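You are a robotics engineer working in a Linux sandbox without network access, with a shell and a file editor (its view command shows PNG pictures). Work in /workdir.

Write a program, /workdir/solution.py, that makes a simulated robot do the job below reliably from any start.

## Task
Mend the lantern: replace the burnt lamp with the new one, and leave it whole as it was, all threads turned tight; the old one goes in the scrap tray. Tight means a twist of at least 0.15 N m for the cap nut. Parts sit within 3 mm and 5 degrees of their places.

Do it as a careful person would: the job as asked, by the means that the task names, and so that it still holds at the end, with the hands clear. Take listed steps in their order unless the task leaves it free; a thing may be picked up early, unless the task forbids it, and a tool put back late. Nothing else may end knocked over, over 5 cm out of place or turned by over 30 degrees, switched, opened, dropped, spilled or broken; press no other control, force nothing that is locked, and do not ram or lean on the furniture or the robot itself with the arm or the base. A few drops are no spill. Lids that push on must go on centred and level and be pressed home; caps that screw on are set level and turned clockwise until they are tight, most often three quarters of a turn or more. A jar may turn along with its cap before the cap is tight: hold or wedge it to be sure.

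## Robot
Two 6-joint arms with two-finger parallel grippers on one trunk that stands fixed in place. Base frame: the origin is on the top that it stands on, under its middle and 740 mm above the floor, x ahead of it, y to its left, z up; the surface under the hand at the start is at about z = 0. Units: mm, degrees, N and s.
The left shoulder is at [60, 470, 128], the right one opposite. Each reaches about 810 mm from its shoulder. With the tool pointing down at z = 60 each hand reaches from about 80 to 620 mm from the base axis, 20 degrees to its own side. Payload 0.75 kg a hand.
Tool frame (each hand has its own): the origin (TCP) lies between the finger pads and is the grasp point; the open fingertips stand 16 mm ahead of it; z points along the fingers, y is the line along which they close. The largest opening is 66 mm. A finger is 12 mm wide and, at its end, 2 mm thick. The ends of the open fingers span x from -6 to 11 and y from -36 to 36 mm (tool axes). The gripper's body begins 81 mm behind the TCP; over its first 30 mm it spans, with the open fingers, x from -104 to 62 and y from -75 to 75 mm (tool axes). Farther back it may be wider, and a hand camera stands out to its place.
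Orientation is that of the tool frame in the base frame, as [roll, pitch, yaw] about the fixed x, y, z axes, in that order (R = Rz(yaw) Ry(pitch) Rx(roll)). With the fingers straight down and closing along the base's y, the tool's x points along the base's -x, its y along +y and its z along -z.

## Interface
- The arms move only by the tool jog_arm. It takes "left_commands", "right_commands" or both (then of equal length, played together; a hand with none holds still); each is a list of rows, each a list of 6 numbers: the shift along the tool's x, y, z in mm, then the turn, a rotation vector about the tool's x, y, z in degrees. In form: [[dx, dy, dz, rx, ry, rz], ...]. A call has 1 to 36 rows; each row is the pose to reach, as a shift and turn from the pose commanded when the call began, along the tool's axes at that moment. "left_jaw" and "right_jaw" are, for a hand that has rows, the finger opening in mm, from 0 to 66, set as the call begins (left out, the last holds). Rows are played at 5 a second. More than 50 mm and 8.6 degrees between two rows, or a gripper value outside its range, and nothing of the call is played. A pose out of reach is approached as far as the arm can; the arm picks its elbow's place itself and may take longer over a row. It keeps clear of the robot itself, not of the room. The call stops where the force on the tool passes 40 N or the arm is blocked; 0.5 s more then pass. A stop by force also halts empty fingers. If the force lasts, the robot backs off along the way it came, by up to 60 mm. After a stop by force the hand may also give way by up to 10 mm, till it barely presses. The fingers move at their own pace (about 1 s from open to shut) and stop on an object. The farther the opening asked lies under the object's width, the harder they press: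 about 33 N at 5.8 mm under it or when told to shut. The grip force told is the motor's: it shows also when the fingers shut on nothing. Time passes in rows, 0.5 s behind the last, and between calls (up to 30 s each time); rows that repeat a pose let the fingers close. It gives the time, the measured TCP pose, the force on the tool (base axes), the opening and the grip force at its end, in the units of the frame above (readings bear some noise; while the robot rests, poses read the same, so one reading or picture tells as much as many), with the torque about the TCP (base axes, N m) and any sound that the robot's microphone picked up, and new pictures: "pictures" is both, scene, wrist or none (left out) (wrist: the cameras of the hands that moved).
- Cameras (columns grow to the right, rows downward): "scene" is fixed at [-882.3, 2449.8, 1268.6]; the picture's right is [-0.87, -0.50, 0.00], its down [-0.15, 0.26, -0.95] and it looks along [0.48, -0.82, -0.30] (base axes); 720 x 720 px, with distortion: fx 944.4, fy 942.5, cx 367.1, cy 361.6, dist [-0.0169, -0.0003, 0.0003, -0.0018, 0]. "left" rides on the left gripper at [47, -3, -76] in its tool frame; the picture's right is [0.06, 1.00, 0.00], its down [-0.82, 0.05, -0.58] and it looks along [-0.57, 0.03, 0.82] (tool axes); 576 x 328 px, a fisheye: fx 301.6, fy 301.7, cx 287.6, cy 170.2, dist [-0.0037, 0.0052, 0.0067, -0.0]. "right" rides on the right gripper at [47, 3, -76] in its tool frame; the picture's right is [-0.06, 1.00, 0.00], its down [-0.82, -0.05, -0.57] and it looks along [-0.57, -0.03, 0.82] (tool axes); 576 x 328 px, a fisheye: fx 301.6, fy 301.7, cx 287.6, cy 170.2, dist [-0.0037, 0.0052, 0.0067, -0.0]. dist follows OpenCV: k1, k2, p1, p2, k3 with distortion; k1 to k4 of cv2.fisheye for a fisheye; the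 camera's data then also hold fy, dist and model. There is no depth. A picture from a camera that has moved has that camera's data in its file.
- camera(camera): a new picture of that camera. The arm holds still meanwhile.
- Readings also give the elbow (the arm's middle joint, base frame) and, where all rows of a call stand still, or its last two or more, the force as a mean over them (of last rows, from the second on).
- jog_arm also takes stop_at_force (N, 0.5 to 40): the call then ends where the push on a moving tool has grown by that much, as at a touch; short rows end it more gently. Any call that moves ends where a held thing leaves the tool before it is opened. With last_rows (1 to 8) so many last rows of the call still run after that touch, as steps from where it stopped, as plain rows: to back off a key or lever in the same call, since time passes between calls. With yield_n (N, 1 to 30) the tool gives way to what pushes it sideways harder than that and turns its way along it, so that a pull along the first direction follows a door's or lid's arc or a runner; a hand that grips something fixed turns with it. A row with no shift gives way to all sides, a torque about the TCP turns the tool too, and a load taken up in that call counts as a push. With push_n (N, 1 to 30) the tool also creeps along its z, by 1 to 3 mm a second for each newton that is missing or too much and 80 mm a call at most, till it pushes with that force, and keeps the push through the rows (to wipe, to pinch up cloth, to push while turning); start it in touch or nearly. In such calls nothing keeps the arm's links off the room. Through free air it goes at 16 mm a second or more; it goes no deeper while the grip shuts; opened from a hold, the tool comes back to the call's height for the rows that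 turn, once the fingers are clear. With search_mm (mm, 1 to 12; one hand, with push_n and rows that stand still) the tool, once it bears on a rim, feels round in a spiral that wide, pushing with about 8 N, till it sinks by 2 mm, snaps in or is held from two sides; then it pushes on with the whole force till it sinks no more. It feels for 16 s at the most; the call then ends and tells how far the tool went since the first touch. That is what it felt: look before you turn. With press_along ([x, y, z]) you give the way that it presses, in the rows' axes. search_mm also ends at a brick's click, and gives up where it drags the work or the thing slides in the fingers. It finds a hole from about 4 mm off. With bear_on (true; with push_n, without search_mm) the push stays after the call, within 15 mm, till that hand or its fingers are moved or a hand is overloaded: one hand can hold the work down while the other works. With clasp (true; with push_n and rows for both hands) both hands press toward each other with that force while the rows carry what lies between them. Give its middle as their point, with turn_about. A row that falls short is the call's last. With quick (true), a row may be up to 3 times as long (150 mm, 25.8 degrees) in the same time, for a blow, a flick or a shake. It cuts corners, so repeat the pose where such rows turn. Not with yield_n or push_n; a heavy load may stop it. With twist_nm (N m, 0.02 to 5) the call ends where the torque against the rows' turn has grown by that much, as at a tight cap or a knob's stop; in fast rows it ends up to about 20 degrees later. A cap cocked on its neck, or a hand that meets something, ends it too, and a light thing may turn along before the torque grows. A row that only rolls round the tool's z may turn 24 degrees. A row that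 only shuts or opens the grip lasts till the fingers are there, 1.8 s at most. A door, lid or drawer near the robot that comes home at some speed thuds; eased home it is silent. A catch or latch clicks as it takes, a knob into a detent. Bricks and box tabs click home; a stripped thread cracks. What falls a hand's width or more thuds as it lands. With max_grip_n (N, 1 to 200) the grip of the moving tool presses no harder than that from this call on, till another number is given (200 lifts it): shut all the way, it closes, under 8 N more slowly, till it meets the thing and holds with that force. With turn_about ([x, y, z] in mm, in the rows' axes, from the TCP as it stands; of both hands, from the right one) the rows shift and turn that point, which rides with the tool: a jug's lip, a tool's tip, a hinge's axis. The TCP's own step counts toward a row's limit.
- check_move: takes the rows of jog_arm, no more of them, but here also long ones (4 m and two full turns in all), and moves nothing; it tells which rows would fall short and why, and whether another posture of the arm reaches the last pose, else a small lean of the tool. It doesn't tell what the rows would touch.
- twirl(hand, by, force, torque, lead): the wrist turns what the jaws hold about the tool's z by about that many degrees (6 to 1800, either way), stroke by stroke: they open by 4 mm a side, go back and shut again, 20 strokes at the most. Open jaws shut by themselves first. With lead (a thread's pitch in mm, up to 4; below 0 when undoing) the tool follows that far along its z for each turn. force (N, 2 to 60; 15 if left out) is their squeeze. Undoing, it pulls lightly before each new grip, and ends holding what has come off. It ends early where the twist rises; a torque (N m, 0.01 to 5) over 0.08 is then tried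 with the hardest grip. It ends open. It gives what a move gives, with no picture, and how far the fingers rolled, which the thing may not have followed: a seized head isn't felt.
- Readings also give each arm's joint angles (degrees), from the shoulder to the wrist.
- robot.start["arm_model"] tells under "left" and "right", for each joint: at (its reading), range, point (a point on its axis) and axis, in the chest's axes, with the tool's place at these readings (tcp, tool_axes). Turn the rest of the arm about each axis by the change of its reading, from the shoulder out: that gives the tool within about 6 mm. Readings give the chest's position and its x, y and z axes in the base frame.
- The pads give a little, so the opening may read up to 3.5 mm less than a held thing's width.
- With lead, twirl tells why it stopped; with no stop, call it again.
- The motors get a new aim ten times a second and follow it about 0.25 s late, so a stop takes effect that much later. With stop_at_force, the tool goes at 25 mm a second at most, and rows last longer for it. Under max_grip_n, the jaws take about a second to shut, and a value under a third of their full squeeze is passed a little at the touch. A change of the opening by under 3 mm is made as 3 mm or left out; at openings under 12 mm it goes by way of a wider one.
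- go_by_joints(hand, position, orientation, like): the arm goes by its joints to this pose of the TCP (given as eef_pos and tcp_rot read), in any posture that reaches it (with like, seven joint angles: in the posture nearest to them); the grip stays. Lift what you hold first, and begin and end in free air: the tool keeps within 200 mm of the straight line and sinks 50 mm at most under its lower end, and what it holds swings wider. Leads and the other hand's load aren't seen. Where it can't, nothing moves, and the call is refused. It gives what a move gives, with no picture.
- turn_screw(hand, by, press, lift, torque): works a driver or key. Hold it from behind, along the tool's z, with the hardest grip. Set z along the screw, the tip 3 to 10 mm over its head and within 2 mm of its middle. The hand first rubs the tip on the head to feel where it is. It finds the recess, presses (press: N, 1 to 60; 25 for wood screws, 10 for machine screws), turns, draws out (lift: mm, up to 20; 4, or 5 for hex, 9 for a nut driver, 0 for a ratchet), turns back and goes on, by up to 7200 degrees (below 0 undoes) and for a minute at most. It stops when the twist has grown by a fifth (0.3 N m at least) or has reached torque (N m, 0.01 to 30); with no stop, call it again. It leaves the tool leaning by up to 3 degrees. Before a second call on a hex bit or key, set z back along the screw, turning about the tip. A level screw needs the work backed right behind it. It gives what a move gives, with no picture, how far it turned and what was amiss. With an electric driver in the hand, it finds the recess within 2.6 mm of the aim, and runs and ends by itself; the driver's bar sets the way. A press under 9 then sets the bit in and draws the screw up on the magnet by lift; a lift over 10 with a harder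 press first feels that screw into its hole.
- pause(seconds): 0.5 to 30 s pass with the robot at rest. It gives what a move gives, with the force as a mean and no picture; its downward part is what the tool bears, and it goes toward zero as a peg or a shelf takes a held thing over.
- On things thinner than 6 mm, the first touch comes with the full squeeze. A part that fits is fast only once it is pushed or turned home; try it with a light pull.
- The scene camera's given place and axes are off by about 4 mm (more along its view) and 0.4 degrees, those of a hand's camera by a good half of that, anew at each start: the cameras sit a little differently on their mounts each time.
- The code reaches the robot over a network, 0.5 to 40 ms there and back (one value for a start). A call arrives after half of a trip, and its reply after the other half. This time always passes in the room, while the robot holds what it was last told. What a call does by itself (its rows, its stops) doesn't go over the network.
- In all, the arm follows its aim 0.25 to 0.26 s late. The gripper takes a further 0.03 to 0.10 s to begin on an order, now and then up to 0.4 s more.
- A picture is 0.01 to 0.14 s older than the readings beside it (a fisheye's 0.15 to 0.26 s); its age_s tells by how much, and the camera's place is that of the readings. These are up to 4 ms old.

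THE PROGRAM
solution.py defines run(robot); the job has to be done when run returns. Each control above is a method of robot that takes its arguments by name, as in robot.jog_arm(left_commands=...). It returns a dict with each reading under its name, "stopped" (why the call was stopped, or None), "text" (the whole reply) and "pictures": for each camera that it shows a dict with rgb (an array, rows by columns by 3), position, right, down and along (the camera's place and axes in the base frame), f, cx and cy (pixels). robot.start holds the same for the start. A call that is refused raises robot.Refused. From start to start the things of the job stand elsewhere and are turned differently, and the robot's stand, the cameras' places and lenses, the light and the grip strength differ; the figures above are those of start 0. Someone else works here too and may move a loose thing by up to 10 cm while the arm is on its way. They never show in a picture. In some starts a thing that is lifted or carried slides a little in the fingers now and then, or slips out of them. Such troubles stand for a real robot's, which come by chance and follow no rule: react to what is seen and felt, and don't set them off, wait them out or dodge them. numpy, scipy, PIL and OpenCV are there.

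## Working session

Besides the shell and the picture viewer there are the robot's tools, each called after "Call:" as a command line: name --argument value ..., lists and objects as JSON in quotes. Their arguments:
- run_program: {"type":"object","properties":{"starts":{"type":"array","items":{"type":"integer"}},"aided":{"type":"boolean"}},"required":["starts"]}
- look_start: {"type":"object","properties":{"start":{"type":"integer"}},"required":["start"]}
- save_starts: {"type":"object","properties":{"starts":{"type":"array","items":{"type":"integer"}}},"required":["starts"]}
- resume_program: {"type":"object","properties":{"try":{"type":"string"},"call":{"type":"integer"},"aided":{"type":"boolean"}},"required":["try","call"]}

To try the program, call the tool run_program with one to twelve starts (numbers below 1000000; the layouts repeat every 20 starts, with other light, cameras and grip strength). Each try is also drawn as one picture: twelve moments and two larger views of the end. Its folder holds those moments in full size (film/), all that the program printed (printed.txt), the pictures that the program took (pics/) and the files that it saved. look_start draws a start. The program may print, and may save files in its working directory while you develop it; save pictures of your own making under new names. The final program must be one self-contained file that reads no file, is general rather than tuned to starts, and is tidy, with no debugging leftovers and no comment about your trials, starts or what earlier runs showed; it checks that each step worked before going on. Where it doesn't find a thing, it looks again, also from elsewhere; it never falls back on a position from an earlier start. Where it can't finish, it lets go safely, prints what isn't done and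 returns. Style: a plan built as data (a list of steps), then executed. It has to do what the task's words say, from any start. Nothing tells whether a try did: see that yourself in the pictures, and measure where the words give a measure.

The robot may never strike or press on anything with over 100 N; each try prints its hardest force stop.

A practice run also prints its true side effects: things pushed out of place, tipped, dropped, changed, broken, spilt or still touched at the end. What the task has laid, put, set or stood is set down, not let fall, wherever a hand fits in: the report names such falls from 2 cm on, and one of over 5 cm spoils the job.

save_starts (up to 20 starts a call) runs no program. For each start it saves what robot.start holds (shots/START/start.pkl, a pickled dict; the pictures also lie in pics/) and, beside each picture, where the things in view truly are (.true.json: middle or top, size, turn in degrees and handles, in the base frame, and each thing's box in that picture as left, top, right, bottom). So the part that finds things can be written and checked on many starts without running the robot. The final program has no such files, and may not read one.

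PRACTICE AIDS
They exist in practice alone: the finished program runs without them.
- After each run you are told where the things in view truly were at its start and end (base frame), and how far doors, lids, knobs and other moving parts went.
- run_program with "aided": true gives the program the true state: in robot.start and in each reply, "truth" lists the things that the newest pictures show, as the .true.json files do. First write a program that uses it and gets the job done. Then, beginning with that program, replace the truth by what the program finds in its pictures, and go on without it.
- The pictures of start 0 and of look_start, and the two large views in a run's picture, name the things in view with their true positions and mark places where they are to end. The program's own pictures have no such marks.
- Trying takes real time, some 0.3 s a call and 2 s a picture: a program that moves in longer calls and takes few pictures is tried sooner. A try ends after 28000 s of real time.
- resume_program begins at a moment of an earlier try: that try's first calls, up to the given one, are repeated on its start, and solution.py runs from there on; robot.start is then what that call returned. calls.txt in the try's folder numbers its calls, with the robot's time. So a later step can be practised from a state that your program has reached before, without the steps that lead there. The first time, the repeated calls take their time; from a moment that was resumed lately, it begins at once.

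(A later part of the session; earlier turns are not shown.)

```bash
cd /workdir && cat dev/p1_geom.py dev/p2_view.py dev/p3_arm.py
```

```text
"""Mend the lantern: take it apart, change the lamp and build it up again."""
import cv2
import numpy as np
from scipy.spatial import ConvexHull
from scipy.spatial.transform import Rotation

# ---------------------------------------------------------------- poses (4 x 4; mm, degrees)

UP = np.array([0.0, 0.0, 1.0])


def pose(shift=(0, 0, 0), turn=(0, 0, 0)):
    matrix = np.eye(4)
    matrix[:3, :3] = cv2.Rodrigues(np.radians(np.asarray(turn, float)))[0]
    matrix[:3, 3] = shift
    return matrix


def turn_of(matrix):
    return Rotation.from_matrix(matrix[:3, :3]).as_rotvec(degrees=True)


def inverse(matrix):
    result = np.eye(4)
    result[:3, :3] = matrix[:3, :3].T
    result[:3, 3] = -matrix[:3, :3].T @ matrix[:3, 3]
    return result


def step_between(first, second):
    """Shift and turn, in the axes of the first pose, that lead to the second."""
    step = inverse(first) @ second
    return np.r_[step[:3, 3], turn_of(step)]


def stepped(matrix, step):
    return matrix @ pose(step[:3], step[3:])


def carry(matrix, points):
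    return np.asarray(points, float) @ matrix[:3, :3].T + matrix[:3, 3]


def upright(x=0.0, y=0.0, z=0.0, yaw=0.0):
    return pose((x, y, z), (0, 0, yaw))


def raised(matrix, height):
    return upright(z=height) @ matrix


def backed(tool, distance):
    return tool @ upright(z=-distance)


def yaw_of(matrix):
    return np.degrees(np.arctan2(matrix[1, 0] - matrix[0, 1], matrix[0, 0] + matrix[1, 1]))


def tilt_of(matrix):
    return np.degrees(np.arccos(np.clip(matrix[2, 2], -1, 1)))


def wrapped(angle, period=360.0):
    return (angle + period / 2) % period - period / 2


def length(vectors):
    return np.linalg.norm(vectors, axis=-1)


def unit(vectors):
    return vectors / np.maximum(length(vectors), 1e-12)[..., None]


# ---------------------------------------------------------------- shapes


class Turned:
    """A shape round an upright axis; its profile lists (radius, height)."""

    def __init__(self, paint, profile, at=(0, 0), soft=()):
        self.paint, self.profile = paint, np.array(profile, float)
        self.centre = np.array([*at, 0.0])
        points, tangents = [np.zeros((0, 3))], [np.zeros((0, 3))]
        for index, (radius, height) in enumerate(self.profile):
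            if radius > 0 and index not in soft:
                count = 24 if radius < 5.3 else 48 if radius < 17.3 else 96 if radius < 41 else 192
                angle = np.arange(count) * 2 * np.pi / count
                x, y = radius * np.cos(angle), radius * np.sin(angle)
                points.append(np.c_[x, y, np.full(count, height)] + self.centre)
                tangents.append(np.c_[-y, x, np.zeros(count)] * 2 * np.pi / count)
        self.points, self.tangents = np.vstack(points), np.vstack(tangents)

    def edges(self, eye):
        """Points on the creases and on the outline, each with the step to its neighbour."""
        eye = eye - self.centre
        distance, bearing = max(np.hypot(*eye[:2]), 1e-6), np.arctan2(eye[1], eye[0])
        points, tangents = [self.points], [self.tangents]
        for (r0, z0), (r1, z1) in zip(self.profile, self.profile[1:]):
            if abs(z1 - z0) < max(2.6, 0.7 * abs(r1 - r0)):
                continue
            cosine = (r0 + (r1 - r0) * (eye[2] - z0) / (z1 - z0)) / distance
            count = 6 if abs(z1 - z0) < 23.3 else 24
            for side in (-1, 1):
                angle = bearing + side * np.arccos(np.clip(cosine, -1, 1))
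                out = np.array([np.cos(angle), np.sin(angle), 0])
                step = ((r1 - r0) * out + (z1 - z0) * UP) / count
                start = self.centre + r0 * out + z0 * UP
                points.append(start + np.outer(np.arange(count) + 0.5, step))
                tangents.append(np.tile(step * (abs(cosine) < 1), (count, 1)))
        return np.vstack(points), np.vstack(tangents)

    def hit(self, eye, rays):
        """How far each ray runs till it meets the shape, and the face that it meets."""
        eye = eye - self.centre
        (r0, z0), (r1, z1) = self.profile[:-1].T, self.profile[1:].T
        dr, dz = r1 - r0, z1 - z0
        flat = (rays[:, :2] ** 2).sum(1)[:, None]
        mixed, rise = (rays[:, :2] @ eye[:2])[:, None], rays[:, 2:]
        offset = r0 * dz + dr * (eye[2] - z0)
        a = flat * dz ** 2 - (dr * rise) ** 2
        b = mixed * dz ** 2 - offset * dr * rise
        c = eye[:2] @ eye[:2] * dz ** 2 - offset ** 2
        nearest = np.full(a.shape, np.inf)
        with np.errstate(invalid="ignore", divide="ignore"):
            root = np.sqrt(np.where(np.abs(dz) < 0.01, 0, b * b - a * c))
            for run in ((-b - root) / a, (-b + root) / a):
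                radius = np.sqrt(flat * run ** 2 + 2 * mixed * run + eye[:2] @ eye[:2]) - r0
                height = eye[2] + rise * run - z0
                share = (radius * dr + height * dz) / (dr ** 2 + dz ** 2)
                on_face = np.abs(radius * dz - height * dr) < 0.05 * np.hypot(dr, dz)
                good = on_face & (share >= 0) & (share <= 1) & (run > 0) & (run < nearest)
                nearest[good] = run[good]
        return nearest.min(1), nearest.argmin(1)


class Block:
    """A box with its sides along the axes."""

    def __init__(self, paint, xs, ys, zs, spacing=3.0):
        self.paint = paint
        self.low, self.high = np.sort(np.array([xs, ys, zs], float), 1).T
        points, tangents = [], []
        for axis, size in enumerate(self.high - self.low):
            count = max(1, int(size / spacing + 0.37))
            step = np.eye(3)[axis] * size / count
            for sides in ((0, 0), (0, 1), (1, 0), (1, 1)):
                start = np.where(np.insert(sides, axis, 0), self.high, self.low)
                points.append(start + np.outer(np.arange(count) + 0.5, step))
                tangents.append(np.tile(step, (count, 1)))
        self.points, self.tangents = np.vstack(points), np.vstack(tangents)

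    def edges(self, eye):
        return self.points, self.tangents

    def hit(self, eye, rays):
        with np.errstate(invalid="ignore", divide="ignore"):
            first, second = (self.low - eye) / rays, (self.high - eye) / rays
        enter, leave = np.minimum(first, second), np.maximum(first, second).min(1)
        run = enter.max(1)
        return np.where((run < leave) & (run > 0), run, np.inf), enter.argmax(1)


class Body:
    """A rigid thing: its shapes and the pose where it is believed to be."""

    def __init__(self, name, shapes, place=None):
        self.name, self.shapes, self.place = name, shapes, place
        self.points = np.vstack([np.zeros((0, 3)), *(shape.points for shape in shapes)])
        self.is_round = all(isinstance(shape, Turned) and not shape.centre.any() for shape in shapes)

    def doubt(self, across, height, tilt, yaw):
        """The covariance of its pose, in its own axes, for these spreads in those of the room."""
        spread = np.diag([across, across, height, tilt, tilt, yaw]) @ np.kron(np.eye(2), self.place[:3, :3])
        spread[:, 5] *= not self.is_round
        return spread.T @ spread + 1e-4 * np.eye(6)

    def edges(self, eye):
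        found = [shape.edges(carry(inverse(self.place), eye)) for shape in self.shapes]
        return np.vstack([f[0] for f in found]), np.vstack([f[1] for f in found])


def cast(bodies, eye, rays):
    """For each ray: its run to the first surface, that surface's paint, face and body."""
    nearest = np.full(len(rays), np.inf)
    paint, face, owner = (np.full(len(rays), -1) for _ in range(3))
    for number, body in enumerate(bodies):
        local_eye, local_rays = carry(inverse(body.place), eye), rays @ body.place[:3, :3]
        for index, shape in enumerate(body.shapes):
            run, which = shape.hit(local_eye, local_rays)
            closer = run < nearest
            nearest[closer], paint[closer], owner[closer] = run[closer], shape.paint, number
            face[closer] = (number * 100 + index) * 100 + which[closer]
    return nearest, paint, face, owner


# ---------------------------------------------------------------- pictures

ANY, GREY, WOOD, GREEN, BRASS, RED, BROWN, WHITE, AMBER, STEEL, DARK = range(-1, 10)
FINGER_HULL = np.array([(-1.5, 0, 16.4), (8.3, 0, 16.4), (8.3, 2.2, 16.4), (-29, 7, -60), (-29, 30, -60),
                        (17, 21, -28), (17, 55, -45), (10, 55, -75), (10, 7, -75)])
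FINGER_LINES = np.array([[(-1.5, -0.07, 16.35), (-14.4, 3.45, -20)], [(-1.5, -0.07, 16.35), (8.26, -0.07, 16.35)],
                         [(8.26, 2.2, 16.35), (15.7, 17.4, -20)]])


def ramp(value, zero, one):
    return np.clip((value - zero) / (one - zero), 0, 1)


def sample(image, pixels):
    pixels = pixels.astype(np.float32)
    return cv2.remap(image, pixels[..., 0], pixels[..., 1], cv2.INTER_LINEAR)


class View:
    """A picture of a hand's camera, with the pose that it is believed to be taken from."""

    def __init__(self, picture, place):
        self.place = place
        self.focal = np.array([picture["f"], picture["fy"]])
        self.middle = np.array([picture["cx"], picture["cy"]])
        self.lens = np.r_[np.asarray(picture["dist"], float)[::-1], 1.0]
        self.rgb = picture["rgb"].astype(np.float32)
        self.free = np.zeros(self.rgb.shape[:2], np.float32)
        self.free[3:-3, 3:-3] = 1
        self.tones = self.balance_colours()
        self.paints = self.sort_colours(*self.tones)

    def balance_colours(self):
        """Each pixel's redness and blueness, against those of the grey things, and its brightness."""
        smooth = cv2.GaussianBlur(self.rgb, (0, 0), 0.8)
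        logs, bright = np.log(smooth + 6), smooth.mean(2)
        red, blue = logs[..., 0] - logs[..., 1], logs[..., 2] - logs[..., 1]
        plain = (np.hypot(red, blue) < 0.2) & (bright > 80) & (bright < 240)
        if plain.sum() > 2000:
            red, blue = red - np.median(red[plain]), blue - np.median(blue[plain])
        return np.array([red, blue, bright])

    @staticmethod
    def sort_colours(red, blue, bright):
        """How well each pixel suits each paint; the last layer suits anything."""
        neutral = ramp(np.hypot(red, blue), 0.24, 0.12)
        layers = {
            GREY: neutral * ramp(bright, 45, 75),
            WOOD: ramp(red, 0.03, 0.1) * ramp(blue, -0.12, -0.22) * ramp(red, 0.7, 0.5),
            GREEN: np.maximum(ramp(red, -0.06, -0.15) * ramp(blue, -0.62, -0.42), ramp(bright, 40, 25)),
            BRASS: ramp(blue + np.abs(red), -0.12, -0.26),
            RED: ramp(red + 0.5 * blue, 0.3, 0.55),
            BROWN: ramp(red, 0.1, 0.2) * ramp(blue, -0.08, -0.18) * ramp(bright, 200, 160),
            AMBER: ramp(blue - 0.5 * red, -0.03, -0.07) * ramp(np.hypot(red, blue), 0.5, 0.35),
            WHITE: ramp(np.hypot(red, blue + 0.05), 0.4, 0.2) * ramp(bright, 70, 110),
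            STEEL: ramp(np.hypot(red, blue), 0.45, 0.25),
            DARK: ramp(np.hypot(red, blue), 0.4, 0.25) * ramp(bright, 100, 70),
        }
        return np.stack([layers[paint] for paint in sorted(layers)] + [np.ones_like(bright)])

    def lens_pixels(self, points):
        radius = np.maximum(length(points[..., :2]), 1e-9)
        angle = np.arctan2(radius, points[..., 2])
        bent = angle * np.polyval(self.lens, np.minimum(angle, 1.3) ** 2)
        return points[..., :2] * (bent / radius)[..., None] * self.focal + self.middle

    def pixels(self, points):
        return self.lens_pixels(carry(inverse(self.place), points))

    def rays(self, pixels):
        flat = (np.asarray(pixels, float) - self.middle) / self.focal
        angle = bent = length(flat)
        for _ in range(5):
            angle = bent / np.polyval(self.lens, angle ** 2)
        local = np.concatenate([unit(flat) * np.sin(angle)[..., None], np.cos(angle)[..., None]], -1)
        return local @ self.place[:3, :3].T

    def on_level(self, pixels, height):
        """Where the rays of these pixels meet a level plane."""
        rays, eye = self.rays(pixels), self.place[:3, 3]
        return eye + rays * (height - eye[2]) / np.minimum(rays[..., 2:], -1e-3)

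    def shows(self, pixels):
        return sample(self.free, np.atleast_2d(pixels)[None])[0] > 0.99

    def lit(self, pixels):
        return ramp(sample(self.rgb, pixels[None])[0].mean(1), 20, 40)

    def hide_fingers(self, mount, opening, margin):
        """Leave out the pixels that the fingers cover."""
        hidden = np.zeros(self.free.shape, np.uint8)
        shares = np.linspace(0, 1, 9)[:, None, None]
        for side in (-1, 1):
            corners = carry(inverse(mount), (FINGER_HULL + (0, opening / 2, 0)) * (1, side, 1))
            for facet in corners[ConvexHull(corners).simplices]:
                rim = (facet * (1 - shares) + np.roll(facet, -1, 0) * shares).transpose(1, 0, 2)
                cv2.fillPoly(hidden, [self.lens_pixels(rim.reshape(-1, 3)).astype(np.int32)], 1)
        self.free *= 1 - cv2.dilate(hidden, np.ones((2 * margin + 1,) * 2, np.uint8))

    def outline(self, body, bodies):
        """The body's edge points that are in sight, with the paint on either side of each."""
        eye = self.place[:3, 3]
        points, tangents = body.edges(eye)
        pixels = self.pixels(carry(body.place, points))
        along = (self.pixels(carry(body.place, points + 0.01 * tangents)) - pixels) * 100
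        keep = self.shows(pixels) & (length(along) > 0.3)
        points, pixels, along, light = points[keep], pixels[keep], along[keep], self.lit(pixels)[keep]
        normals = unit(along)[:, ::-1] * (1, -1)
        beside = pixels + np.array([-0.05, 0.05, -2.2, 2.2])[:, None, None] * normals
        run, paint, face, _ = (v.reshape(4, -1) for v in cast(bodies, eye, self.rays(beside).reshape(-1, 3)))
        distance = length(carry(body.place, points) - eye)
        own = (np.abs(run[:2] - distance).min(0) < 3.0) & (face[0] != face[1])
        alone = np.where(paint[0] != paint[1], (paint[:2] == paint[2:]).all(0), (face[:2] == face[2:]).all(0))
        keep = own & alone
        density = np.minimum(length(along) / 4, 1) * light
        return points[keep], normals[keep], paint[:2, keep], density[keep]

    def match(self, points, normals, paints, reach):
        """For each point, the pixel on its normal where the picture has a suitable edge."""
        pixels = self.pixels(points)
        steps = np.arange(-reach - 3.0, reach + 3.1, 0.5)
        line = pixels[:, None] + steps[:, None] * normals[:, None]
        aside = normals[:, None, ::-1] * (1, -1)
        colours = sum(sample(self.rgb, line + k * aside) for k in (-1.5, -0.5, 0.5, 1.5)) / 4
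        slope = length(colours[:, 8:-4] + colours[:, 7:-5] - colours[:, 5:-7] - colours[:, 4:-8]) / 3
        columns = np.clip(np.rint(line[..., 0]).astype(int), 0, self.free.shape[1] - 1)
        rows = np.clip(np.rint(line[..., 1]).astype(int), 0, self.free.shape[0] - 1)
        before, after = (self.paints[side[:, None], rows, columns] * self.free[rows, columns] for side in paints)
        suits = np.maximum(before[:, 1:-11], before[:, 3:-9]) * np.maximum(after[:, 11:-1], after[:, 9:-3])
< truncated lines 327-384 >
...)
        picture = robot.start["pictures"][side]
        camera = pose(picture["position"], turn_of(np.c_[picture["right"], picture["down"], picture["along"]]))
        self.given_mount = inverse(self.home_pose) @ camera
        self.foot = upright(*self.pivots[0, :2])
        self.reply, self.joints, self.command, self.heard = robot.start, self.home, self.home, ""
        self.start_learning(np.eye(4))

    # -- kinematics

    def pose_in(self, reply):
        turn = Rotation.from_euler("xyz", reply[self.side + "_tcp_rot"], degrees=True)
        return pose(reply[self.side + "_eef_pos"], turn.as_rotvec(degrees=True))

    def chain(self, joints):
        """The tool's pose, its step for a degree of each joint, and the joints' axes and pivots."""
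        link, axes, pivots = np.eye(4), np.empty((6, 3)), np.empty((6, 3))
        for index, angle in enumerate(joints - self.home):
            axes[index], pivots[index] = link[:3, :3] @ self.axes[index], carry(link, self.pivots[index])
            turn = pose(turn=self.axes[index] * angle)
            turn[:3, 3] = self.pivots[index] - turn[:3, :3] @ self.pivots[index]
            link = link @ turn
        tool = link @ self.home_pose
        slopes = np.c_[np.radians(np.cross(axes, tool[:3, 3] - pivots)) @ tool[:3, :3], axes @ tool[:3, :3]].T
        return tool, slopes, axes, pivots

    def own_load(self, joints):
        """Rough torques of the links' weight on the three joints that bend under it."""
        tool, _, axes, pivots = self.chain(joints)
        ends = np.vstack([pivots[[1, 2, 4]], tool[:3, 3]])
        middles = (ends[:-1] + ends[1:]) / 2
        load = np.zeros((6, 3))
        for k, joint in enumerate((1, 2, 4)):
            load[joint, k] = np.cross(middles[k:] - ends[k], -0.0087 * UP).sum(0) @ axes[joint]
        return load

    def true_chain(self, joints, load=None):
        load = self.own_load(joints) if load is None else load
        tool, slopes, _, _ = self.chain(joints + self.errors[OFFSETS] + load @ self.errors[FLEX])
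        return self.base @ tool, slopes

    @property
    def base(self):
        return stepped(self.given_station, self.errors[STATION]) @ inverse(self.foot)

    @property
    def shoulder(self):
        return carry(self.base, self.pivots[1])

    @property
    def mount(self):
        return stepped(self.given_mount, self.errors[MOUNT])

    @property
    def tool(self):
        return self.true_chain(self.joints)[0]

    @property
    def opening(self):
        return self.reply[self.side + "_grip_width"]

    @property
    def is_gripping(self):
        return self.reply[self.side + "_finger_force"] > 4

    @property
    def upward_force(self):
        return self.reply[self.side + "_contact_force"][2]

    @property
    def twist(self):
        return self.reply[self.side + "_torque"][2]

    def solve(self, target, joints, chain=None):
        """Joint readings near the given ones that reach the target, or None."""
        for _ in range(40):
            tool, slopes = (chain or self.true_chain)(joints)[:2]
            change = np.linalg.solve(slopes.T @ slopes + 1e-6 * np.eye(6), slopes.T @ step_between(tool, target))
            joints = joints + change * min(1, 20 / max(np.abs(change).max(), 1e-9))
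            if np.abs(change).max() < 0.003:
                return joints
        return None

    # -- learning the errors

    def start_learning(self, base):
        """Forget all that was learnt, and begin from this guess at the pose of the robot's base."""
        self.given_station = base @ self.foot
        self.errors, self.doubt = ERROR_MEAN.copy(), np.diag(ERROR_SPREAD ** 2)
        self.sightings, self.mount_sightings = [], []

    def camera_model(self, joints, load):
        tool, slopes = self.true_chain(joints, load)
        camera = tool @ self.mount
        by_joints = adjoint(self.mount) @ slopes
        by_station = adjoint(inverse(self.base @ self.foot) @ camera)
        return camera, np.c_[by_station, by_joints, np.eye(6), by_joints @ load]

    def camera_belief(self):
        camera, slopes = self.camera_model(self.joints, self.own_load(self.joints))
        return camera, slopes @ self.doubt @ slopes.T + np.diag(VIEW_NOISE ** 2)

    def learn(self, camera, weight, pull):
        """Add what a picture tells of the camera's pose (a quadratic round that pose) and fit anew."""
        soften = np.linalg.inv(np.eye(6) + weight * VIEW_NOISE ** 2)
        self.sightings.append((self.joints, self.own_load(self.joints), camera, soften @ weight, soften @ pull))
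        self.refit()

    def refit(self):
        for _ in range(3 if len(self.sightings) < 10 else 1):
            total = np.diag(ERROR_SPREAD ** -2.0)
            push = total @ (ERROR_MEAN - self.errors)
            for joints, load, camera, weight, pull in self.sightings:
                expected, slopes = self.camera_model(joints, load)
                force = pull + weight @ step_between(expected, camera)
                trust = 1 / (1 + force @ np.linalg.solve(weight + 0.01 * np.eye(6), force) / 40)
                trust = trust if len(self.sightings) > 7 else 1
                total += trust * slopes.T @ weight @ slopes
                push += trust * slopes.T @ force
            for mount, weight in self.mount_sightings:
                total[MOUNT, MOUNT] += weight
                push[MOUNT] += weight @ step_between(self.mount, mount)
            self.doubt = np.linalg.inv(total)
            self.errors = self.errors + self.doubt @ push

    # -- moving

    def take(self, reply):
        self.reply = reply
        self.heard += str(reply.get("heard", ""))
        rough = np.array(reply[self.side + "_joint angles"])[JOINTS]
        fine = self.solve(self.pose_in(reply), rough, self.chain)
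        self.joints = rough if fine is None or np.abs(fine - rough).max() > 1 else fine
        return reply

    def felt_lag(self):
        """How far each joint's command lies ahead of it, reckoned from the motors' torque."""
        _, _, axes, pivots = self.chain(self.joints)
        force = self.reply.get(self.side + "_mean force", self.reply[self.side + "_contact_force"])
        torques = np.r_[np.cross(axes[:3], pivots[4] - pivots[:3]) @ force / 1000,
                        axes[3:] @ self.reply[self.side + "_torque"]]
        return -torques / FELT_STIFFNESS

    def rows_for(self, commands):
        origin = self.chain(self.command)[0]
        return {self.side + "_commands": [step_between(origin, self.chain(c)[0]).tolist() for c in commands]}

    def play(self, commands, jaw=None, **options):
        """Send a row for each set of joint commands."""
        for first in range(0, len(commands), 36):
            batch = commands[first:first + 36]
            arguments = self.rows_for(batch)
            if jaw is not None:
                arguments[self.side + "_jaw"] = float(jaw)
            reply = self.take(self.robot.jog_arm(**arguments, **options))
            self.command = batch[-1]
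            if reply["stopped"] or "out of reach" in reply["text"]:
                self.command = self.joints
                if "torque grew" in reply["text"]:
                    break
                raise Trouble(f"the {self.side} arm stopped: {reply['stopped'] or 'out of reach'}")
        return reply

    def in_free_air(self):
        """With nothing touched, no command can lie farther off than friction allows."""
        lag = self.command - self.joints
        lag = lag + np.array([0, 0.25, 0.25, 0, 0.25, 0]) * (self.felt_lag() - lag)
        self.command = self.joints + np.clip(lag, -1.2 * FRICTION_LAG, 1.2 * FRICTION_LAG)

    def route(self, targets, pace):
        """Joint readings along straight lines through the targets, eased at both ends of each."""
        joints, path = self.joints, []
        for target in targets:
            start = self.true_chain(joints)[0]
            lean = Rotation.align_vectors([target[:3, 2]], [start[:3, 2]])[0].as_rotvec(degrees=True)
            shift = target[:3, 3] - start[:3, 3]
            unrolled = pose(target[:3, 3], lean) @ pose(turn=turn_of(start))
            end = self.solve(unrolled, joints)
            if end is None:
                raise Trouble("a place is out of the arm's reach")
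            sense = np.sign(self.axes[5] @ self.home_pose[:3, 2])
            roll = sense * (wrapped(end[5] + sense * step_between(unrolled, target)[5]) - end[5])
            count = int(np.ceil(1.3 * max(length(shift) / pace, (length(lean) + abs(roll)) / 7.0, 0.1)))
            for share in np.arange(1, count + 1) / count:
                share -= 0.3 * np.sin(2 * np.pi * share) / (2 * np.pi)
                between = pose(start[:3, 3] + share * shift, share * lean) @ pose(turn=turn_of(start))
                joints = self.solve(between @ upright(yaw=share * roll), joints)
                if joints is None or np.any(joints < self.limits[:, 0]) or np.any(joints > self.limits[:, 1]):
                    raise Trouble("a way is out of the arm's reach")
                path.append(joints)
        return path

    def within_reach(self, tool):
        """The pose, drawn toward the shoulder if it lies too far out."""
        span = 0.965 * length(np.diff(self.pivots[[1, 2, 4]], axis=0)).sum()
        wrist = carry(tool @ inverse(self.home_pose), self.pivots[4]) - self.shoulder
        excess = length(wrist[:2]) - np.sqrt(span ** 2 - wrist[2] ** 2)
        return upright(*-unit(wrist[:2]) * max(0, excess)) @ tool

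    def at_least(self, tool, height):
        return tool if tool[2, 3] >= height else self.within_reach(raised(tool, height - tool[2, 3]))

    def reaches(self, *targets):
        """Whether the arm can go through these poses, clear of itself and with its wrist bent."""
        try:
            path = np.array(self.route(targets, 150.0))
        except Trouble:
            return False
        if path[:, 4].min() < min(10, self.joints[4] - 3) or abs(path[-1, 5]) > 168:
            return False
        return "fall short" not in self.robot.check_move(**self.rows_for(path[::-(1 + len(path) // 30)][::-1]))["text"]

    def led(self, path):
        """Commands that run ahead of the path by each joint's lag."""
        moves = np.diff([self.joints] + path, axis=0)
        return [joints + FRICTION_LAG * np.clip(move / 0.08, -1, 1) for joints, move in zip(path, moves)]

    def travel(self, *targets, pace=35.0, **options):
        path = self.route(targets, pace)
        commands = self.led(path)
        reply = self.play(commands + [commands[-1], path[-1]], **options)
        self.in_free_air()
        return reply

    def feel_to(self, target, pace):
        """Go the last bit gently. Friction stops the arm too, so a stop counts only if it comes well short."""
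        try:
            self.travel(target, pace=pace, stop_at_force=24.0)
        except Trouble:
            if step_between(self.tool, target)[2] > 7:
                raise

    def settle(self, target, across, along=1.2, tip=(0, 0, 0)):
        """Close in on a pose in free air, as judged at the tip. The big joints stick, so the wrist takes the last bit."""
        weights, tip = np.array([1, 1, 1, 0.7, 0.7, 1]), pose(tip)
        for leeway in 1 + np.linspace(0, 1, 12) ** 2:
            tool, slopes = self.true_chain(self.joints)
            error, slopes = step_between(tool @ tip, target @ tip), adjoint(tip) @ slopes
            miss = max(length(error[:2]) / across, abs(error[2]) / along, length(error[3:]) / (0.5 + across))
            if miss < leeway or self.upward_force > 12:
                break
            change = np.linalg.solve(slopes, error)
            used = np.abs(change) >= np.array([0.12, 0.25, 0.1 * along, 0, 0, 0])
            for _ in range(2):
                change[:] = 0
                change[used] = np.linalg.lstsq(slopes[:, used] * weights[:, None], error * weights, rcond=None)[0]
                used[2] |= abs((error - slopes @ change)[2]) > 0.7 * along
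            goal = self.joints + change
            push = goal + FRICTION_LAG * np.clip(change / 0.03, -1, 1)
            self.play([push, push, push, goal])
            self.in_free_air()

    def ease_to(self, command, rows=2):
        """Take the commands, rather than the tool, steadily to new values."""
        step = step_between(self.chain(self.command)[0], self.chain(command)[0])
        rows = max(rows, 1 + int(length(step[:3]) / 15 + length(step[3:]) / 4))
        return self.play(list(np.linspace(self.command, command, rows + 1)[1:]))

    def press(self, force):
        """Let the commands run so far ahead that the tool presses with this force."""
        tool, slopes = self.true_chain(self.joints)
        torques = np.degrees(np.asarray(force, float) @ tool[:3, :3] @ slopes[:3]) / 1000
        return self.ease_to(self.joints + torques / STIFFNESS, 3)

    def relax(self):
        self.press((0, 0, 0))

    def lift_by(self, height):
        """The change of the joints that takes the tool straight up."""
        return self.route([raised(self.tool, height)], 100.0)[-1] - self.joints

    def tug(self):
        """Pull lightly on what is gripped; tells whether it comes along."""
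        height = self.tool[2, 3]
        self.ease_to(self.command + self.lift_by(10))
        return self.tool[2, 3] > height + 3.5 and self.upward_force > -7.5

    def swung(self, joints, height):
        """The joints after the shoulder alone has raised the tool by this much."""
        tool, slopes = self.true_chain(joints)
        return joints + np.eye(6)[1] * height / (tool[2, :3] @ slopes[:3, 1])

    def dip_through(self, entry, tip):
        """Line up over this pose, then pass it by the shoulder alone, so that the tool does not stray sideways."""
        self.travel(raised(entry, 4), pace=5)
        self.settle(self.true_chain(self.swung(self.route([entry], 100.0)[-1], 2.5))[0], across=0.4, tip=tip)
        command = self.command.copy()
        command[1] = self.swung(self.joints, -8)[1] + 0.75 * FRICTION_LAG[1]
        self.play([*np.linspace(self.command, command, 6)[1:], command])
        return self.tool[2, 3] < entry[2, 3] - 2.5

    def roll_to(self, angle, **options):
        count = 1 + int(abs(angle - self.command[5]) / 23)
        angles = np.linspace(self.command[5], angle, count + 1)[1:]
        return self.play([np.r_[self.command[:5], a] for a in angles], **options)

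    def grip(self, jaw):
        self.play([self.command] * 3, jaw=jaw)

    def picture(self):
        self.play([self.command])
        return self.robot.camera(camera=self.side)["pictures"][self.side]


def pointing(x, y, z, yaw=0.0, lean=0.0):
    """The tool's pose with the fingers down, or leaning toward where its camera looks (along x at yaw 0)."""
    return upright(x, y, z, yaw) @ pose(turn=(0, 180 - lean, 0))


def heading_of(tool):
    return np.degrees(np.arctan2(-tool[0, 1], tool[1, 1]))
```

```bash
cd /workdir && cat dev/p5_world.py
```

```text
# ---------------------------------------------------------------- the things
# The board's frame has its origin on the work top, under the middle of the lantern's jig; x points away from the robot.

MAT = 14.0
MAT_SPAN = ((-104.4, 222.7), (-427.7, 427.7))
RODS = ((0, 48), (0, -48))
HOLDER = upright(-55, -125, 19.3)
TRAY_FLOOR, TRAY_RIM = 4.0, 28.0
THREAD = 5.9  # turns, of 1 mm each, by which a nut runs down its rod
PADS = np.array([3.4, 0, 9.5])  # their middle, in the tool's frame

NUT = [Turned(BRASS, [(0, 0), (6.6, 0), (6.6, 9), (11, 9), (11, 22.1), (0, 22.1)])]
HOOD = [Turned(GREEN, [(0, 1.9), (70.6, 1.9), (63.4, 13.9), (29.8, 13.9), (12.9, 27.6), (12.9, 44.9), (0, 50)]),
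        *(Turned(ANY, [(3.8, 13.92), (0, 13.92)], rod) for rod in RODS)]
RING = [Turned(GREEN, [(22.9, 11), (56, 11), (64.8, 1.8), (57.5, 13.8), (27.4, 13.8), (27.4, 38.9), (22.9, 38.9),
                       (22.9, 11)], soft=(0, 1, 7)),
        *(Turned(GREEN, [(6.9, 13.8), (6.9, 38.9), (4.25, 38.9)], rod) for rod in RODS),
        *(Turned(ANY, [(4.25, 38.9), (0, 38.9)], rod, soft=(0,)) for rod in RODS)]
TUBE = [Turned(AMBER, [(18.3, 12), (21.9, 12), (21.9, 70.8), (18.3, 70.8), (18.3, 12)], soft=(0, 1, 4)),
        Turned(ANY, [(18.3, 12), (18.3, 0), (21.9, 0), (21.9, 12)], soft=(0, 3))]  # its foot shows no colour
BASE = [Turned(GREEN, [(56, 30), (56, 40), (0, 40)], soft=(0, 1)),
        Block(GREEN, (-58.9, 58.9), (-58.9, 58.9), (MAT, 31.6)),
        *(Turned(STEEL, [(2.9, 40), (2.9, 124.7), (2, 126), (0, 126)], rod) for rod in RODS)]


def lamp_shapes(sides, top):
    return [Turned(sides, [(6, 9), (11.25, 9), (11.25, 61.8), (10.2, 63), (7, 63)], soft=(0,)),
            Turned(top, [(7, 63), (0, 63)], soft=(0,)), Turned(ANY, [(0, 0), (6, 0), (6, 9)], soft=(2,))]


def both_ways(paint, across, along, heights):
    """Four like walls round a square."""
    walls = [np.array(across) * side for side in (-1, 1)]
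    return [Block(paint, *spans, heights) for wall in walls for spans in ((wall, along), (along, wall))]


def edgeless(block):
    block.points = block.tangents = np.zeros((0, 3))
    return block


TRAY = [edgeless(Block(RED, (-53, 53), (-53, 53), (0, TRAY_FLOOR))),
        *both_ways(RED, (50, 55), (-50, 50), (0, TRAY_RIM))]
BOARD = [edgeless(Block(WOOD, (-300, 300), (-700, 700), (-10, 0))), Block(GREY, *MAT_SPAN, (MAT - 0.1, MAT), 10),
         Block(WOOD, (-74.8, -35.2), (-144.8, -105.2), (MAT, 25.6)),
         *(wall for span in ((-68.3, -39), (-11.6, 11.6), (39, 68.3))
           for wall in both_ways(WOOD, (60.8, 68.3), span, (MAT, 22.2)))]


class Part(Body):
    """A part of the lantern.

    seat: its place on the base. hold, width: height of the grip over its foot, and its width there.
    entries: heights over the seat at which it meets another part, and that part. store: where it waits.
    """

    def __init__(self, name, shapes, seat, hold=0, width=0, entries=(), store=(150, 60)):
        super().__init__(name, shapes, upright(*seat))
        self.seat, self.hold, self.width, self.entries, self.store = self.place, hold, width, entries, store
        self.radius, self.height = shapes[0].profile.max(0)
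        self.last_seen = None  # where it was, while its place is not known
        self.is_fast = False

    @property
    def middle(self):
        return carry(self.place, self.height / 2 * UP)

    @property
    def underside(self):
        return carry(self.place, self.points)[:, 2].min()

    def lying(self, bearing):
        """Its pose when it lies on its side round the origin, with its top toward this bearing."""
        return upright(yaw=bearing) @ pose((-self.height / 2, 0, self.radius), (0, 90, 0))

    def rests(self):
        """The poses in which it can come to rest round the origin."""
        if not self.is_round:
            return [np.eye(4)]
        if self.shapes is TUBE:
            return [np.eye(4), *map(self.lying, range(45, 225, 15))]
        return [np.eye(4), pose(self.height * UP, (0, 180, 0)), *map(self.lying, range(0, 360, 15))]

    def top_grips(self):
        """Poses of the tool, in its frame, that hold it straight by its top."""
        yaws = range(0, 360, 45)
        if not self.is_round:  # so that the fingers pass the sleeves, and a hole stays in sight
            yaws = (-120, -90, -60, 60, 90, 120) if self.shapes is RING else (-145, -35, 0, 35, 145, 180)
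        return [pointing(0, 0, self.hold, yaw) @ upright(x=0 if self.shapes is NUT else -2) for yaw in yaws]

    def side_grips(self, slant):
        """Those that hold it by its waist, at this angle to its axis; a steep one must be able to stand it up."""
        grips = [pointing(0, 0, 0.72 * self.height, yaw, side * slant) @ pose(-PADS)
                 for yaw in range(0, 360, 45) for side in (-1, 1) if self.is_round]
        return [grip for grip in grips if slant > 65 or corners_of(HAND, grip)[:, 2].min() > 1]


def make_parts():
    parts = [
        Part("base", BASE, (0, 0, 0)),
        Part("lower ring", RING, (0, 0, 45)),
        Part("burnt lamp", lamp_shapes(BROWN, STEEL), (0, 0, 33.6), 65.5, 22.5, [(9, "base")]),
        Part("new lamp", lamp_shapes(WHITE, BRASS), (0, 0, 33.6), 66, 22.5, [(9, "base")]),
        Part("tube", TUBE, (0, 0, 40.5), 67, 43.8, [(43.5, "lower ring"), (15.5, "base")], (0, 265)),
        Part("upper ring", RING, (0, 0, 73), 37, 54.8, [(42, "base"), (27.5, "tube")], (110, 185)),
        Part("hood", HOOD, (0, 0, 101), 42, 25.8, [(14, "base")], (110, 340)),
        Part("left nut", NUT, (*RODS[0], 115), 24, 21, [(11, "base")], (-55, 140)),
        Part("right nut", NUT, (*RODS[1], 115), 24, 21, [(11, "base")], (-55, 195)),
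    ]
    return {part.name: part for part in parts}


# ---------------------------------------------------------------- room for the hand

HAND = np.array([[(-25, 0, -102), (24, 76, -81)], [(20, 0, -92), (62, 13, -68)],
                 [(-30, 0, -230), (30, 30, -95)], [(-118, 0, -150), (-25, 26, -100)]], float)
SLICES = (0, 2, 4, 7, 10, 14, 19, 25, 32, 40, 48)  # of a finger, from its tip up
FINGER = np.array([[(-29, 5, -81), (17, 55, -36)],
                   *([(-1.5 - 0.36 * high, 0, 16 - high), (8.3 + 0.2 * high, 2.2 + 0.42 * high, 16 - low)]
                     for low, high in zip(SLICES, SLICES[1:]))])


def hand_boxes(opening):
    """The half of the hand on the side of the tool's y."""
    return np.vstack([HAND, FINGER + (0, opening / 2, 0)])


def corners_of(boxes, tool):
    corners = [(box[i, 0], side * box[1, 1], box[k, 2]) for box in boxes for i in (0, 1) for k in (0, 1)
               for side in (-1, 1)]
    return carry(tool, corners)


def points_of(bodies):
    return np.vstack([carry(body.place, body.points) for body in bodies])


def clearance(tool, opening, points):
    """The least distance from the hand, as it comes to this pose, to the points, the mat and what stands round it."""
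    x, _, z = corners_of(HAND, tool).T
    least = min((z - MAT).min(), (MAT_SPAN[0][1] + 0.4 * z - x).min(), (x - MAT_SPAN[0][0] + 140).min())
    boxes = hand_boxes(opening)[:, :, None]
    for way in [*(raised(tool, up) for up in range(0, 141, 20)), *(tool @ upright(z=-back) for back in (20, 42))]:
        local = carry(inverse(way), points)
        local[:, 1] = np.abs(local[:, 1])
        local = local[(local[:, 1] < 120) & (local[:, 2] < 30)]
        least = length(local - np.clip(local, boxes[:, 0], boxes[:, 1])).min(initial=least)
    return least
```

```bash
cd /workdir && cat dev/p8_hands.py
```

```text
# ---------------------------------------------------------------- handling the parts

STORE_SPOTS = [(x, y) for x in range(-70, 171, 30) for y in range(-230, 381, 30)]
SPARE, HANDOVER = (150, 90), (0, -175)  # spots of the mat for a change of grip, and of hands
NUDGES = [(0, 0), (0, -0.7), (0, 0), (0.7, -0.3), (-0.7, -0.3), (0, 0.8), (0, -1.5), (1.1, 0.6), (-1.1, 0.6), (0, 1.8)]
REGRIPS = 5
STROKE = 165.0  # the wrist rolls this far to either side
TIGHT, TIGHT_ENOUGH = 0.28, 0.18  # N m over the twist of a running nut


class Hands(Bench):
    """The left arm does the work; the right one holds the lantern down while the lamp is pulled."""

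    @property
    def slant(self):
        """The angle between the fingers and the held part's axis."""
        return 180 - tilt_of(self.grip)

    def grips(self, part, heading=HEADING):
        """Rated poses of the tool that hold the part."""
        place = part.place
        if part.is_round and tilt_of(place) < 30:
            place = place @ upright(yaw=-yaw_of(place))
        options = self.rated([place @ grip for grip in part.top_grips()], 0, heading)
        for slant in (25, 35, 45, 55, 80, 90, 110, 135):
            options += self.rated([place @ grip for grip in part.side_grips(slant)], 20 + abs(slant - 45) / 5)
        return options

    def approach(self, part, heading=HEADING, roll=None):
        """Bring the open fingers round the part, after a last look from close by."""
        arm, jaw = self.arm, min(66, part.width + 11)
        target = self.choose(self.grips(part, heading), part.width + 6, part)
        hold = inverse(part.place) @ target
        if not self.is_on_lantern(part):
            self.misses.append(target)
        self.cross(backed(target, 42), jaw=jaw)
        if not self.is_on_lantern(part) and not self.look({part: part.doubt(3, 0.2, 0.5, 5)})[1]:
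            raise Trouble(f"the {part.name} has been moved")
        target = part.place @ hold
        if roll is not None:
            arm.roll_to(roll)
            target = pointing(*target[:3, 3], heading_of(arm.tool))
        arm.travel(backed(target, 22), pace=12)
        arm.settle(backed(target, 22), across=1.5, along=3)
        arm.feel_to(target, pace=5)
        arm.settle(target, across=0.7)

    def close_on(self, part):
        self.arm.grip(0)
        if not part.width - 3.5 < self.arm.opening < part.width + 2:
            raise Trouble(f"the fingers missed the {part.name}")

    def let_go(self):
        self.arm.relax()
        self.scene()
        self.held = None
        if self.arm.is_gripping:
            self.arm.grip(min(66, self.arm.opening + 11))
        self.arm.in_free_air()

    def leave(self):
        self.let_go()
        above = raised(self.arm.tool, 30)
        self.arm.travel(above if self.arm.reaches(above) else self.arm.within_reach(above), pace=10)

    def carry_off(self, part):
        """Draw the gripped part straight up till it is free; if it is stuck, let it down again."""
        arm, before = self.arm, self.arm.tool
        self.held, self.grip = part, inverse(before) @ part.place
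        if self.slant < 15:
            self.misses = []
        arm.travel(raised(before, 10 + max(gap for gap, _ in part.entries)), pace=5)
        if arm.upward_force < -12 and length(part.middle[:2]) < 60:
            arm.travel(before, pace=3)
            self.let_go()
            part.is_fast = "lamp" in part.name
            raise Trouble(f"the {part.name} is stuck")
        self.see_held()

    def pick(self, part):
        if self.is_on_rod(part):
            self.unscrew(part)
        elif part.is_fast:
            self.pull_out(part)
        else:
            if part.middle[1] < 0 and self.best_of(self.grips(part), part.width + 6, part) is None:
                self.pass_on(part)
            self.lift(part)

    def lift(self, part):
        self.approach(part)
        self.close_on(part)
        self.carry_off(part)

    def pass_on(self, part):
        """The helper puts a part that has fallen to its side where the left hand can take it."""
        self.work_with("right")
        self.find(part)
        self.lift(part)
        self.store()
        self.work_with("left")
        self.find(part)

    def fetch(self, part):
        """Get the part into the hand, straight by its top; one that has fallen over is stood up first."""
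        for _ in range(REGRIPS):
            self.find(part)
            self.pick(part)
            if self.slant < 15:
                return
            self.store()
        raise Trouble(f"the {part.name} does not stand up")

    def placings(self, place, step, drawback=0.0):
        """Rated poses of the tool that put the held part at this place, turned about its axis by such steps."""
        return self.rated([place @ upright(yaw=yaw) @ inverse(self.grip) for yaw in range(0, 360, step)], drawback)

    def set_down(self, tool):
        """Carry the part to where this pose of the tool sets it down, and leave it there."""
        place = tool @ self.grip
        self.cross(raised(tool, 25))
        self.see_held()
        tool = place @ inverse(self.grip)
        self.arm.travel(raised(tool, 8), raised(tool, -3), pace=4)
        self.leave()

    def store(self):
        """Set the held part on a free spot of the mat: upright, or else lying with its top toward the arm."""
        part, points, options = self.held, self.obstacles(), []
        home = HANDOVER if self.arm is self.helper else SPARE if self.slant > 15 else part.store
        spots = sorted([home, *STORE_SPOTS], key=lambda spot: length(np.subtract(spot, home)))
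        taken = points[points[:, 2] > MAT + 1, :2]
        free = [spot for spot in spots if length(taken - spot).min() > max(part.radius, part.height / 2) + 10]
        for rank, spot in enumerate(free[:6] + free[6:40:4]):
            x, y = spot - self.arms["left"].shoulder[:2]
            outward = np.degrees(np.arctan2(y, x))
            for askew in (0,) if self.slant < 65 else (-30, 30, -90, 90):
                place = upright(*spot, MAT) @ (part.lying(outward + 180 + askew) if askew else np.eye(4))
                next_grip = pointing(*spot, MAT + 18, outward + askew, 45)
                cramped = home is not part.store and clearance(next_grip, 40, points) < 5
                options += self.placings(place, 15, 2 * np.sqrt(rank) + 20 * cramped + abs(askew) / 8)
        tool = self.choose(options, min(66, self.arm.opening + 11))
        place = tool @ self.grip
        self.set_down(tool)
        part.place = upright(*(part.place - place)[:2, 3]) @ place

    def over_tray(self):
        """The pose of the tool that lays the held lamp on the floor of the tray."""
        lamp, options = self.held, []
        for lean in (-60, -50, -40, 0, 20, 40, 50, 60, 70):
            for yaw in range(-180, 180, 15):
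                place = pointing(0, 0, 0, yaw, lean) @ self.grip
                underside = np.r_[carry(place, 0.58 * lamp.height * UP)[:2], carry(place, lamp.points)[:, 2].min()]
                place = pose(carry(self.tray.place, TRAY_FLOOR * UP) - underside) @ place
                steepness = max(0, abs(tilt_of(place) - 90) - 45)
                options += self.rated([place @ inverse(self.grip)], abs(abs(lean) - 52) / 10 + steepness / 3)
        return self.choose(options, 33)

    def insert(self):
        """Lower the held part onto its seat. At each entry it is lined up in the air and dipped in."""
        arm, part = self.arm, self.held
        goal = self.choose(self.placings(self.seat_of(part), 15 if part.is_round else 180), arm.opening + 5) @ self.grip
        self.cross(raised(goal @ inverse(self.grip), part.entries[0][0] + 14))
        for gap, name in part.entries:
            aside = np.clip(self.off_seat(self.parts[name])[:2], -1, 1)
            for nudge in NUDGES:
                self.see_held()
                entry = upright(*(aside + nudge), gap) @ goal @ inverse(self.grip)
                if arm.dip_through(entry, self.grip[:3, 3]):
                    break
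                arm.travel(raised(entry, 6), pace=5)
            else:
                raise Trouble(f"the {part.name} does not go onto the {name}")
        rest = raised(entry, THREAD - gap if part.shapes is NUT else -gap)
        arm.feel_to(raised(rest, -2), pace=4)
        if arm.tool[2, 3] > rest[2, 3] + 5.5:
            raise Trouble(f"the {part.name} does not go down")

    # -- the nuts

    def turns_up(self, nut):
        """By how many turns, at least, the nut stands over its seat."""
        return np.clip(self.off_seat(nut)[2] - 1.3, 0, THREAD)

    def is_on_rod(self, part):
        return part.shapes is NUT and self.is_on_lantern(part) and length(self.off_seat(part)[:2]) < 5

    def regrip(self, nut, roll):
        arm = self.arm
        self.let_go()
        arm.roll_to(roll)
        arm.settle(pointing(*carry(nut.place, nut.hold * UP), heading_of(arm.tool)), across=0.8)
        self.close_on(nut)

    def unscrew(self, nut):
        arm, seat = self.arm, self.seat_of(nut)
        turns = self.turns_up(nut)
        nut.place = upright(*carry(nut.place, 18 * UP)[:2], seat[2, 3] + turns)
        self.approach(nut, roll=-STROKE)
        self.close_on(nut)
        while True:
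            arm.roll_to(STROKE)
            turns += 2 * STROKE / 360
            nut.place[2, 3] = seat[2, 3] + min(turns, THREAD)
            before = arm.tool
            if turns > THREAD + 0.25 and arm.tug():
                nut.place = arm.tool @ inverse(before) @ nut.place
                return self.carry_off(nut)
            if turns > THREAD + 2.5:
                raise Trouble(f"the {nut.name} does not come off")
            self.regrip(nut, -STROKE)

    def run_down(self, nut, turns):
        """Turn the gripped nut clockwise, at last in short steps, till it is tight; gives the twist that it took."""
        arm, seat = self.arm, self.seat_of(nut)
        running, twist, slips = [0.05], 0.0, 0
        arm.press(-4 * UP)
        anchor = arm.tool[:2, 3]
        while twist < TIGHT and turns > -2.5:
            nut.place = raised(seat, max(turns, 0))
            slipping = length(arm.tool[:2, 3] - anchor) > 1.5
            slips += slipping
            if slips > 2:
                break
            if slipping or arm.command[5] < 1 - STROKE:
                self.regrip(nut, STROKE)
                arm.press(-4 * UP)
                anchor = arm.tool[:2, 3]
            step = min(4 if twist > 0.07 else max(14, (turns - 0.3) * 360), arm.command[5] + STROKE)
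            reply = arm.roll_to(arm.command[5] - step, **({"twist_nm": 0.2} if step > 14 else {}))
            turns = 0 if reply["stopped"] else turns - step / 360
            felt = arm.twist - np.median(running)
            if felt < 0.07 and twist < 0.12:
                running.append(arm.twist)
                twist, anchor = felt, arm.tool[:2, 3]
            else:
                twist = max(twist, felt)
        return twist

    # -- the lamps

    def hold_lantern(self):
        """The helper takes the lower ring by its near sleeve."""
        helper = self.helper
        self.rest("left")
        self.is_helping = True
        helper.travel(pointing(0, -200, 200, 90, 30), pointing(0, -130, 135, 90, 30), jaw=66)
        self.take_bearings(helper, helper.picture(), NEAR)
        target = self.base.place @ pointing(0, -54, 81, 90, 50)
        helper.travel(backed(target, 55), backed(target, 30), jaw=30)
        self.take_bearings(helper, helper.picture(), NEAR)
        helper.travel(target, pace=8)
        helper.settle(target, across=1.2, along=2)
        helper.grip(0)
        if not 10 < helper.opening < 16:
            raise Trouble("the right hand missed the lantern")

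    def release_lantern(self):
        helper = self.helper
        helper.relax()
        helper.grip(30)
        helper.in_free_air()
        if length(helper.tool[:2, 3]) < 100:
            helper.travel(backed(helper.tool, 50), pace=15)
        helper.travel(pointing(0, -200, 200, 90, 30))
        self.rest("right")
        self.is_helping = False

    def pull_out(self, lamp):
        arm = self.arm
        self.hold_lantern()
        self.approach(lamp, heading=45)
        self.close_on(lamp)
        self.helper.press((0, 13, -20))
        before, step, arm.heard = arm.tool, arm.lift_by(20) / 20, ""
        for _ in range(10):
            arm.ease_to(arm.command + 2.5 * step)
            if "pop" in arm.heard or (arm.tool[2, 3] > before[2, 3] + 8 and arm.upward_force > -7.5):
                break
        else:
            raise Trouble(f"the {lamp.name} does not come out")
        self.held, self.grip, lamp.is_fast = lamp, inverse(before) @ lamp.place, False
        arm.in_free_air()
        arm.travel(raised(before, 25), pace=6)
        self.release_lantern()
        self.see_held()

    def push_home(self, lamp):
        arm = self.arm
        for force in range(6, 37, 5):
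            arm.press(-force * UP)
            if "snap" in arm.heard:
                break
        else:
            arm.relax()
            if arm.tug():
                raise Trouble(f"the {lamp.name} does not snap in")
        lamp.is_fast = True
```

```bash
cd /workdir && cat dev/p9_job.py
```

```text
# ---------------------------------------------------------------- the job


class Job(Hands):
    """The steps of the plan. Each begins by looking, so it can be tried again, and ends by checking."""

    def make_room(self):
        self.helper.travel(pointing(250, -420, 280))

    def take_off(self, name):
        part = self.parts[name]
        for _ in range(REGRIPS):
            self.find(part)
            if tilt_of(part.place) < 5 and part.place[2, 3] < MAT + 3:
                return
            self.pick(part)
            self.store()
        raise Trouble(f"the {name} does not stand on the mat")

    def is_scrapped(self, lamp):
        return filled_share(self.find_tray(), self.tray) > 0.03 and not lamp.is_fast

    def scrap(self, name):
        lamp = self.parts[name]
        if self.is_scrapped(lamp):
            return
        self.find(lamp)
        if np.abs(carry(inverse(self.tray.place), lamp.middle)).max() < 45:
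            return
        self.pick(lamp)
        self.cross(raised(self.over_tray(), 25))
        if not self.look({self.tray: self.tray.doubt(2, 0.5, 0.5, 1)})[1]:
            self.find_tray()
        self.set_down(self.over_tray())
        self.forget(lamp)
        if not self.is_scrapped(lamp):
            raise Trouble(f"the {name} is not to be seen in the tray")

    def push_in(self, name):
        lamp = self.parts[name]
        if not lamp.is_fast:
            self.inspect(lamp)
            self.fetch(lamp)
            self.arm.heard = ""
            self.insert()
            self.push_home(lamp)
            self.leave()
        lamp.place = self.seat_of(lamp)
        if not self.inspect(lamp) or not self.is_seated(lamp):
            raise Trouble(f"the {name} does not sit right")

    def sits_right(self, part):
        """A faint match is not trusted till pictures from two more sides bear it out."""
        score = self.inspect(part)
        if 0 < score < 0.6:
            self.forget(part)
            self.find(part)
        return score > 0 and self.is_seated(part)

    def put_on(self, name):
        part = self.parts[name]
        if self.sits_right(part):
            return
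        self.fetch(part)
        self.insert()
        self.arm.press(-6 * UP)
        self.leave()
        if not self.sits_right(part):
            raise Trouble(f"the {name} does not sit right")

    def screw_on(self, name):
        nut = self.parts[name]
        if self.inspect(nut) and self.is_on_rod(nut):
            turns = self.turns_up(nut)
            self.approach(nut, roll=STROKE)
            self.close_on(nut)
        else:
            self.fetch(nut)
            self.insert()
            self.held, turns = None, THREAD
        twist = self.run_down(nut, turns)
        self.leave()
        if not self.inspect(nut) or twist < TIGHT_ENOUGH:
            raise Trouble(f"the {name} is not tight")
        if self.turns_up(nut) > 2:
            self.take_off(name)
            raise Trouble(f"the {name} jammed before it was down")

    def recover(self):
        """After a step that went wrong: put down what is still held, and get the hands clear."""
        if not self.arm.sightings:
            return
        self.arm.relax()
        if self.is_helping:
            self.release_lantern()
        part = self.held
        if part and self.has_load():
            self.scene()
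            self.carry_off(part)
            self.store()
        else:
            self.leave()
            if part:
                self.forget(part)
        self.work_with("left")

    def stand_back(self):
        self.recover()
        if self.arm.sightings:
            self.rest("left")


PLAN = [
    ("make room for the left hand", Job.make_room),
    ("find the lantern", Job.find_lantern, "left"),
    ("show it to the right hand", Job.find_lantern, "right"),
    ("find the scrap tray", Job.find_tray),
    ("take the left nut off", Job.take_off, "left nut"),
    ("take the right nut off", Job.take_off, "right nut"),
    ("take the hood off", Job.take_off, "hood"),
    ("take the upper ring off", Job.take_off, "upper ring"),
    ("take the tube out", Job.take_off, "tube"),
    ("lay the burnt lamp in the scrap tray", Job.scrap, "burnt lamp"),
    ("push the new lamp in", Job.push_in, "new lamp"),
    ("put the tube back", Job.put_on, "tube"),
    ("put the upper ring back", Job.put_on, "upper ring"),
    ("put the hood back", Job.put_on, "hood"),
    ("screw the left nut tight", Job.screw_on, "left nut"),
    ("screw the right nut tight", Job.screw_on, "right nut"),
    ("see that the burnt lamp is still in the tray", Job.scrap, "burnt lamp"),
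    ("take the hand clear", Job.rest, "left"),
]
ATTEMPTS = 8


def carry_out(job, robot, text, action, *arguments):
    """Try one step of the plan till it has worked; tells whether it has."""
    for attempt in range(ATTEMPTS):
        try:
            if attempt:
                job.recover()
            action(job, *arguments)
            return True
        except (Trouble, robot.Refused, np.linalg.LinAlgError, cv2.error) as trouble:
            print(f"{text}: {trouble}")
    return False


def run(robot):
    job = Job(robot)
    for number, step in enumerate(PLAN):
        if not carry_out(job, robot, *step):
            carry_out(job, robot, "let go safely", Job.stand_back)
            print("Not done:", "; ".join(text for text, *_ in PLAN[number:]))
            return
    print("The lantern is mended.")
```

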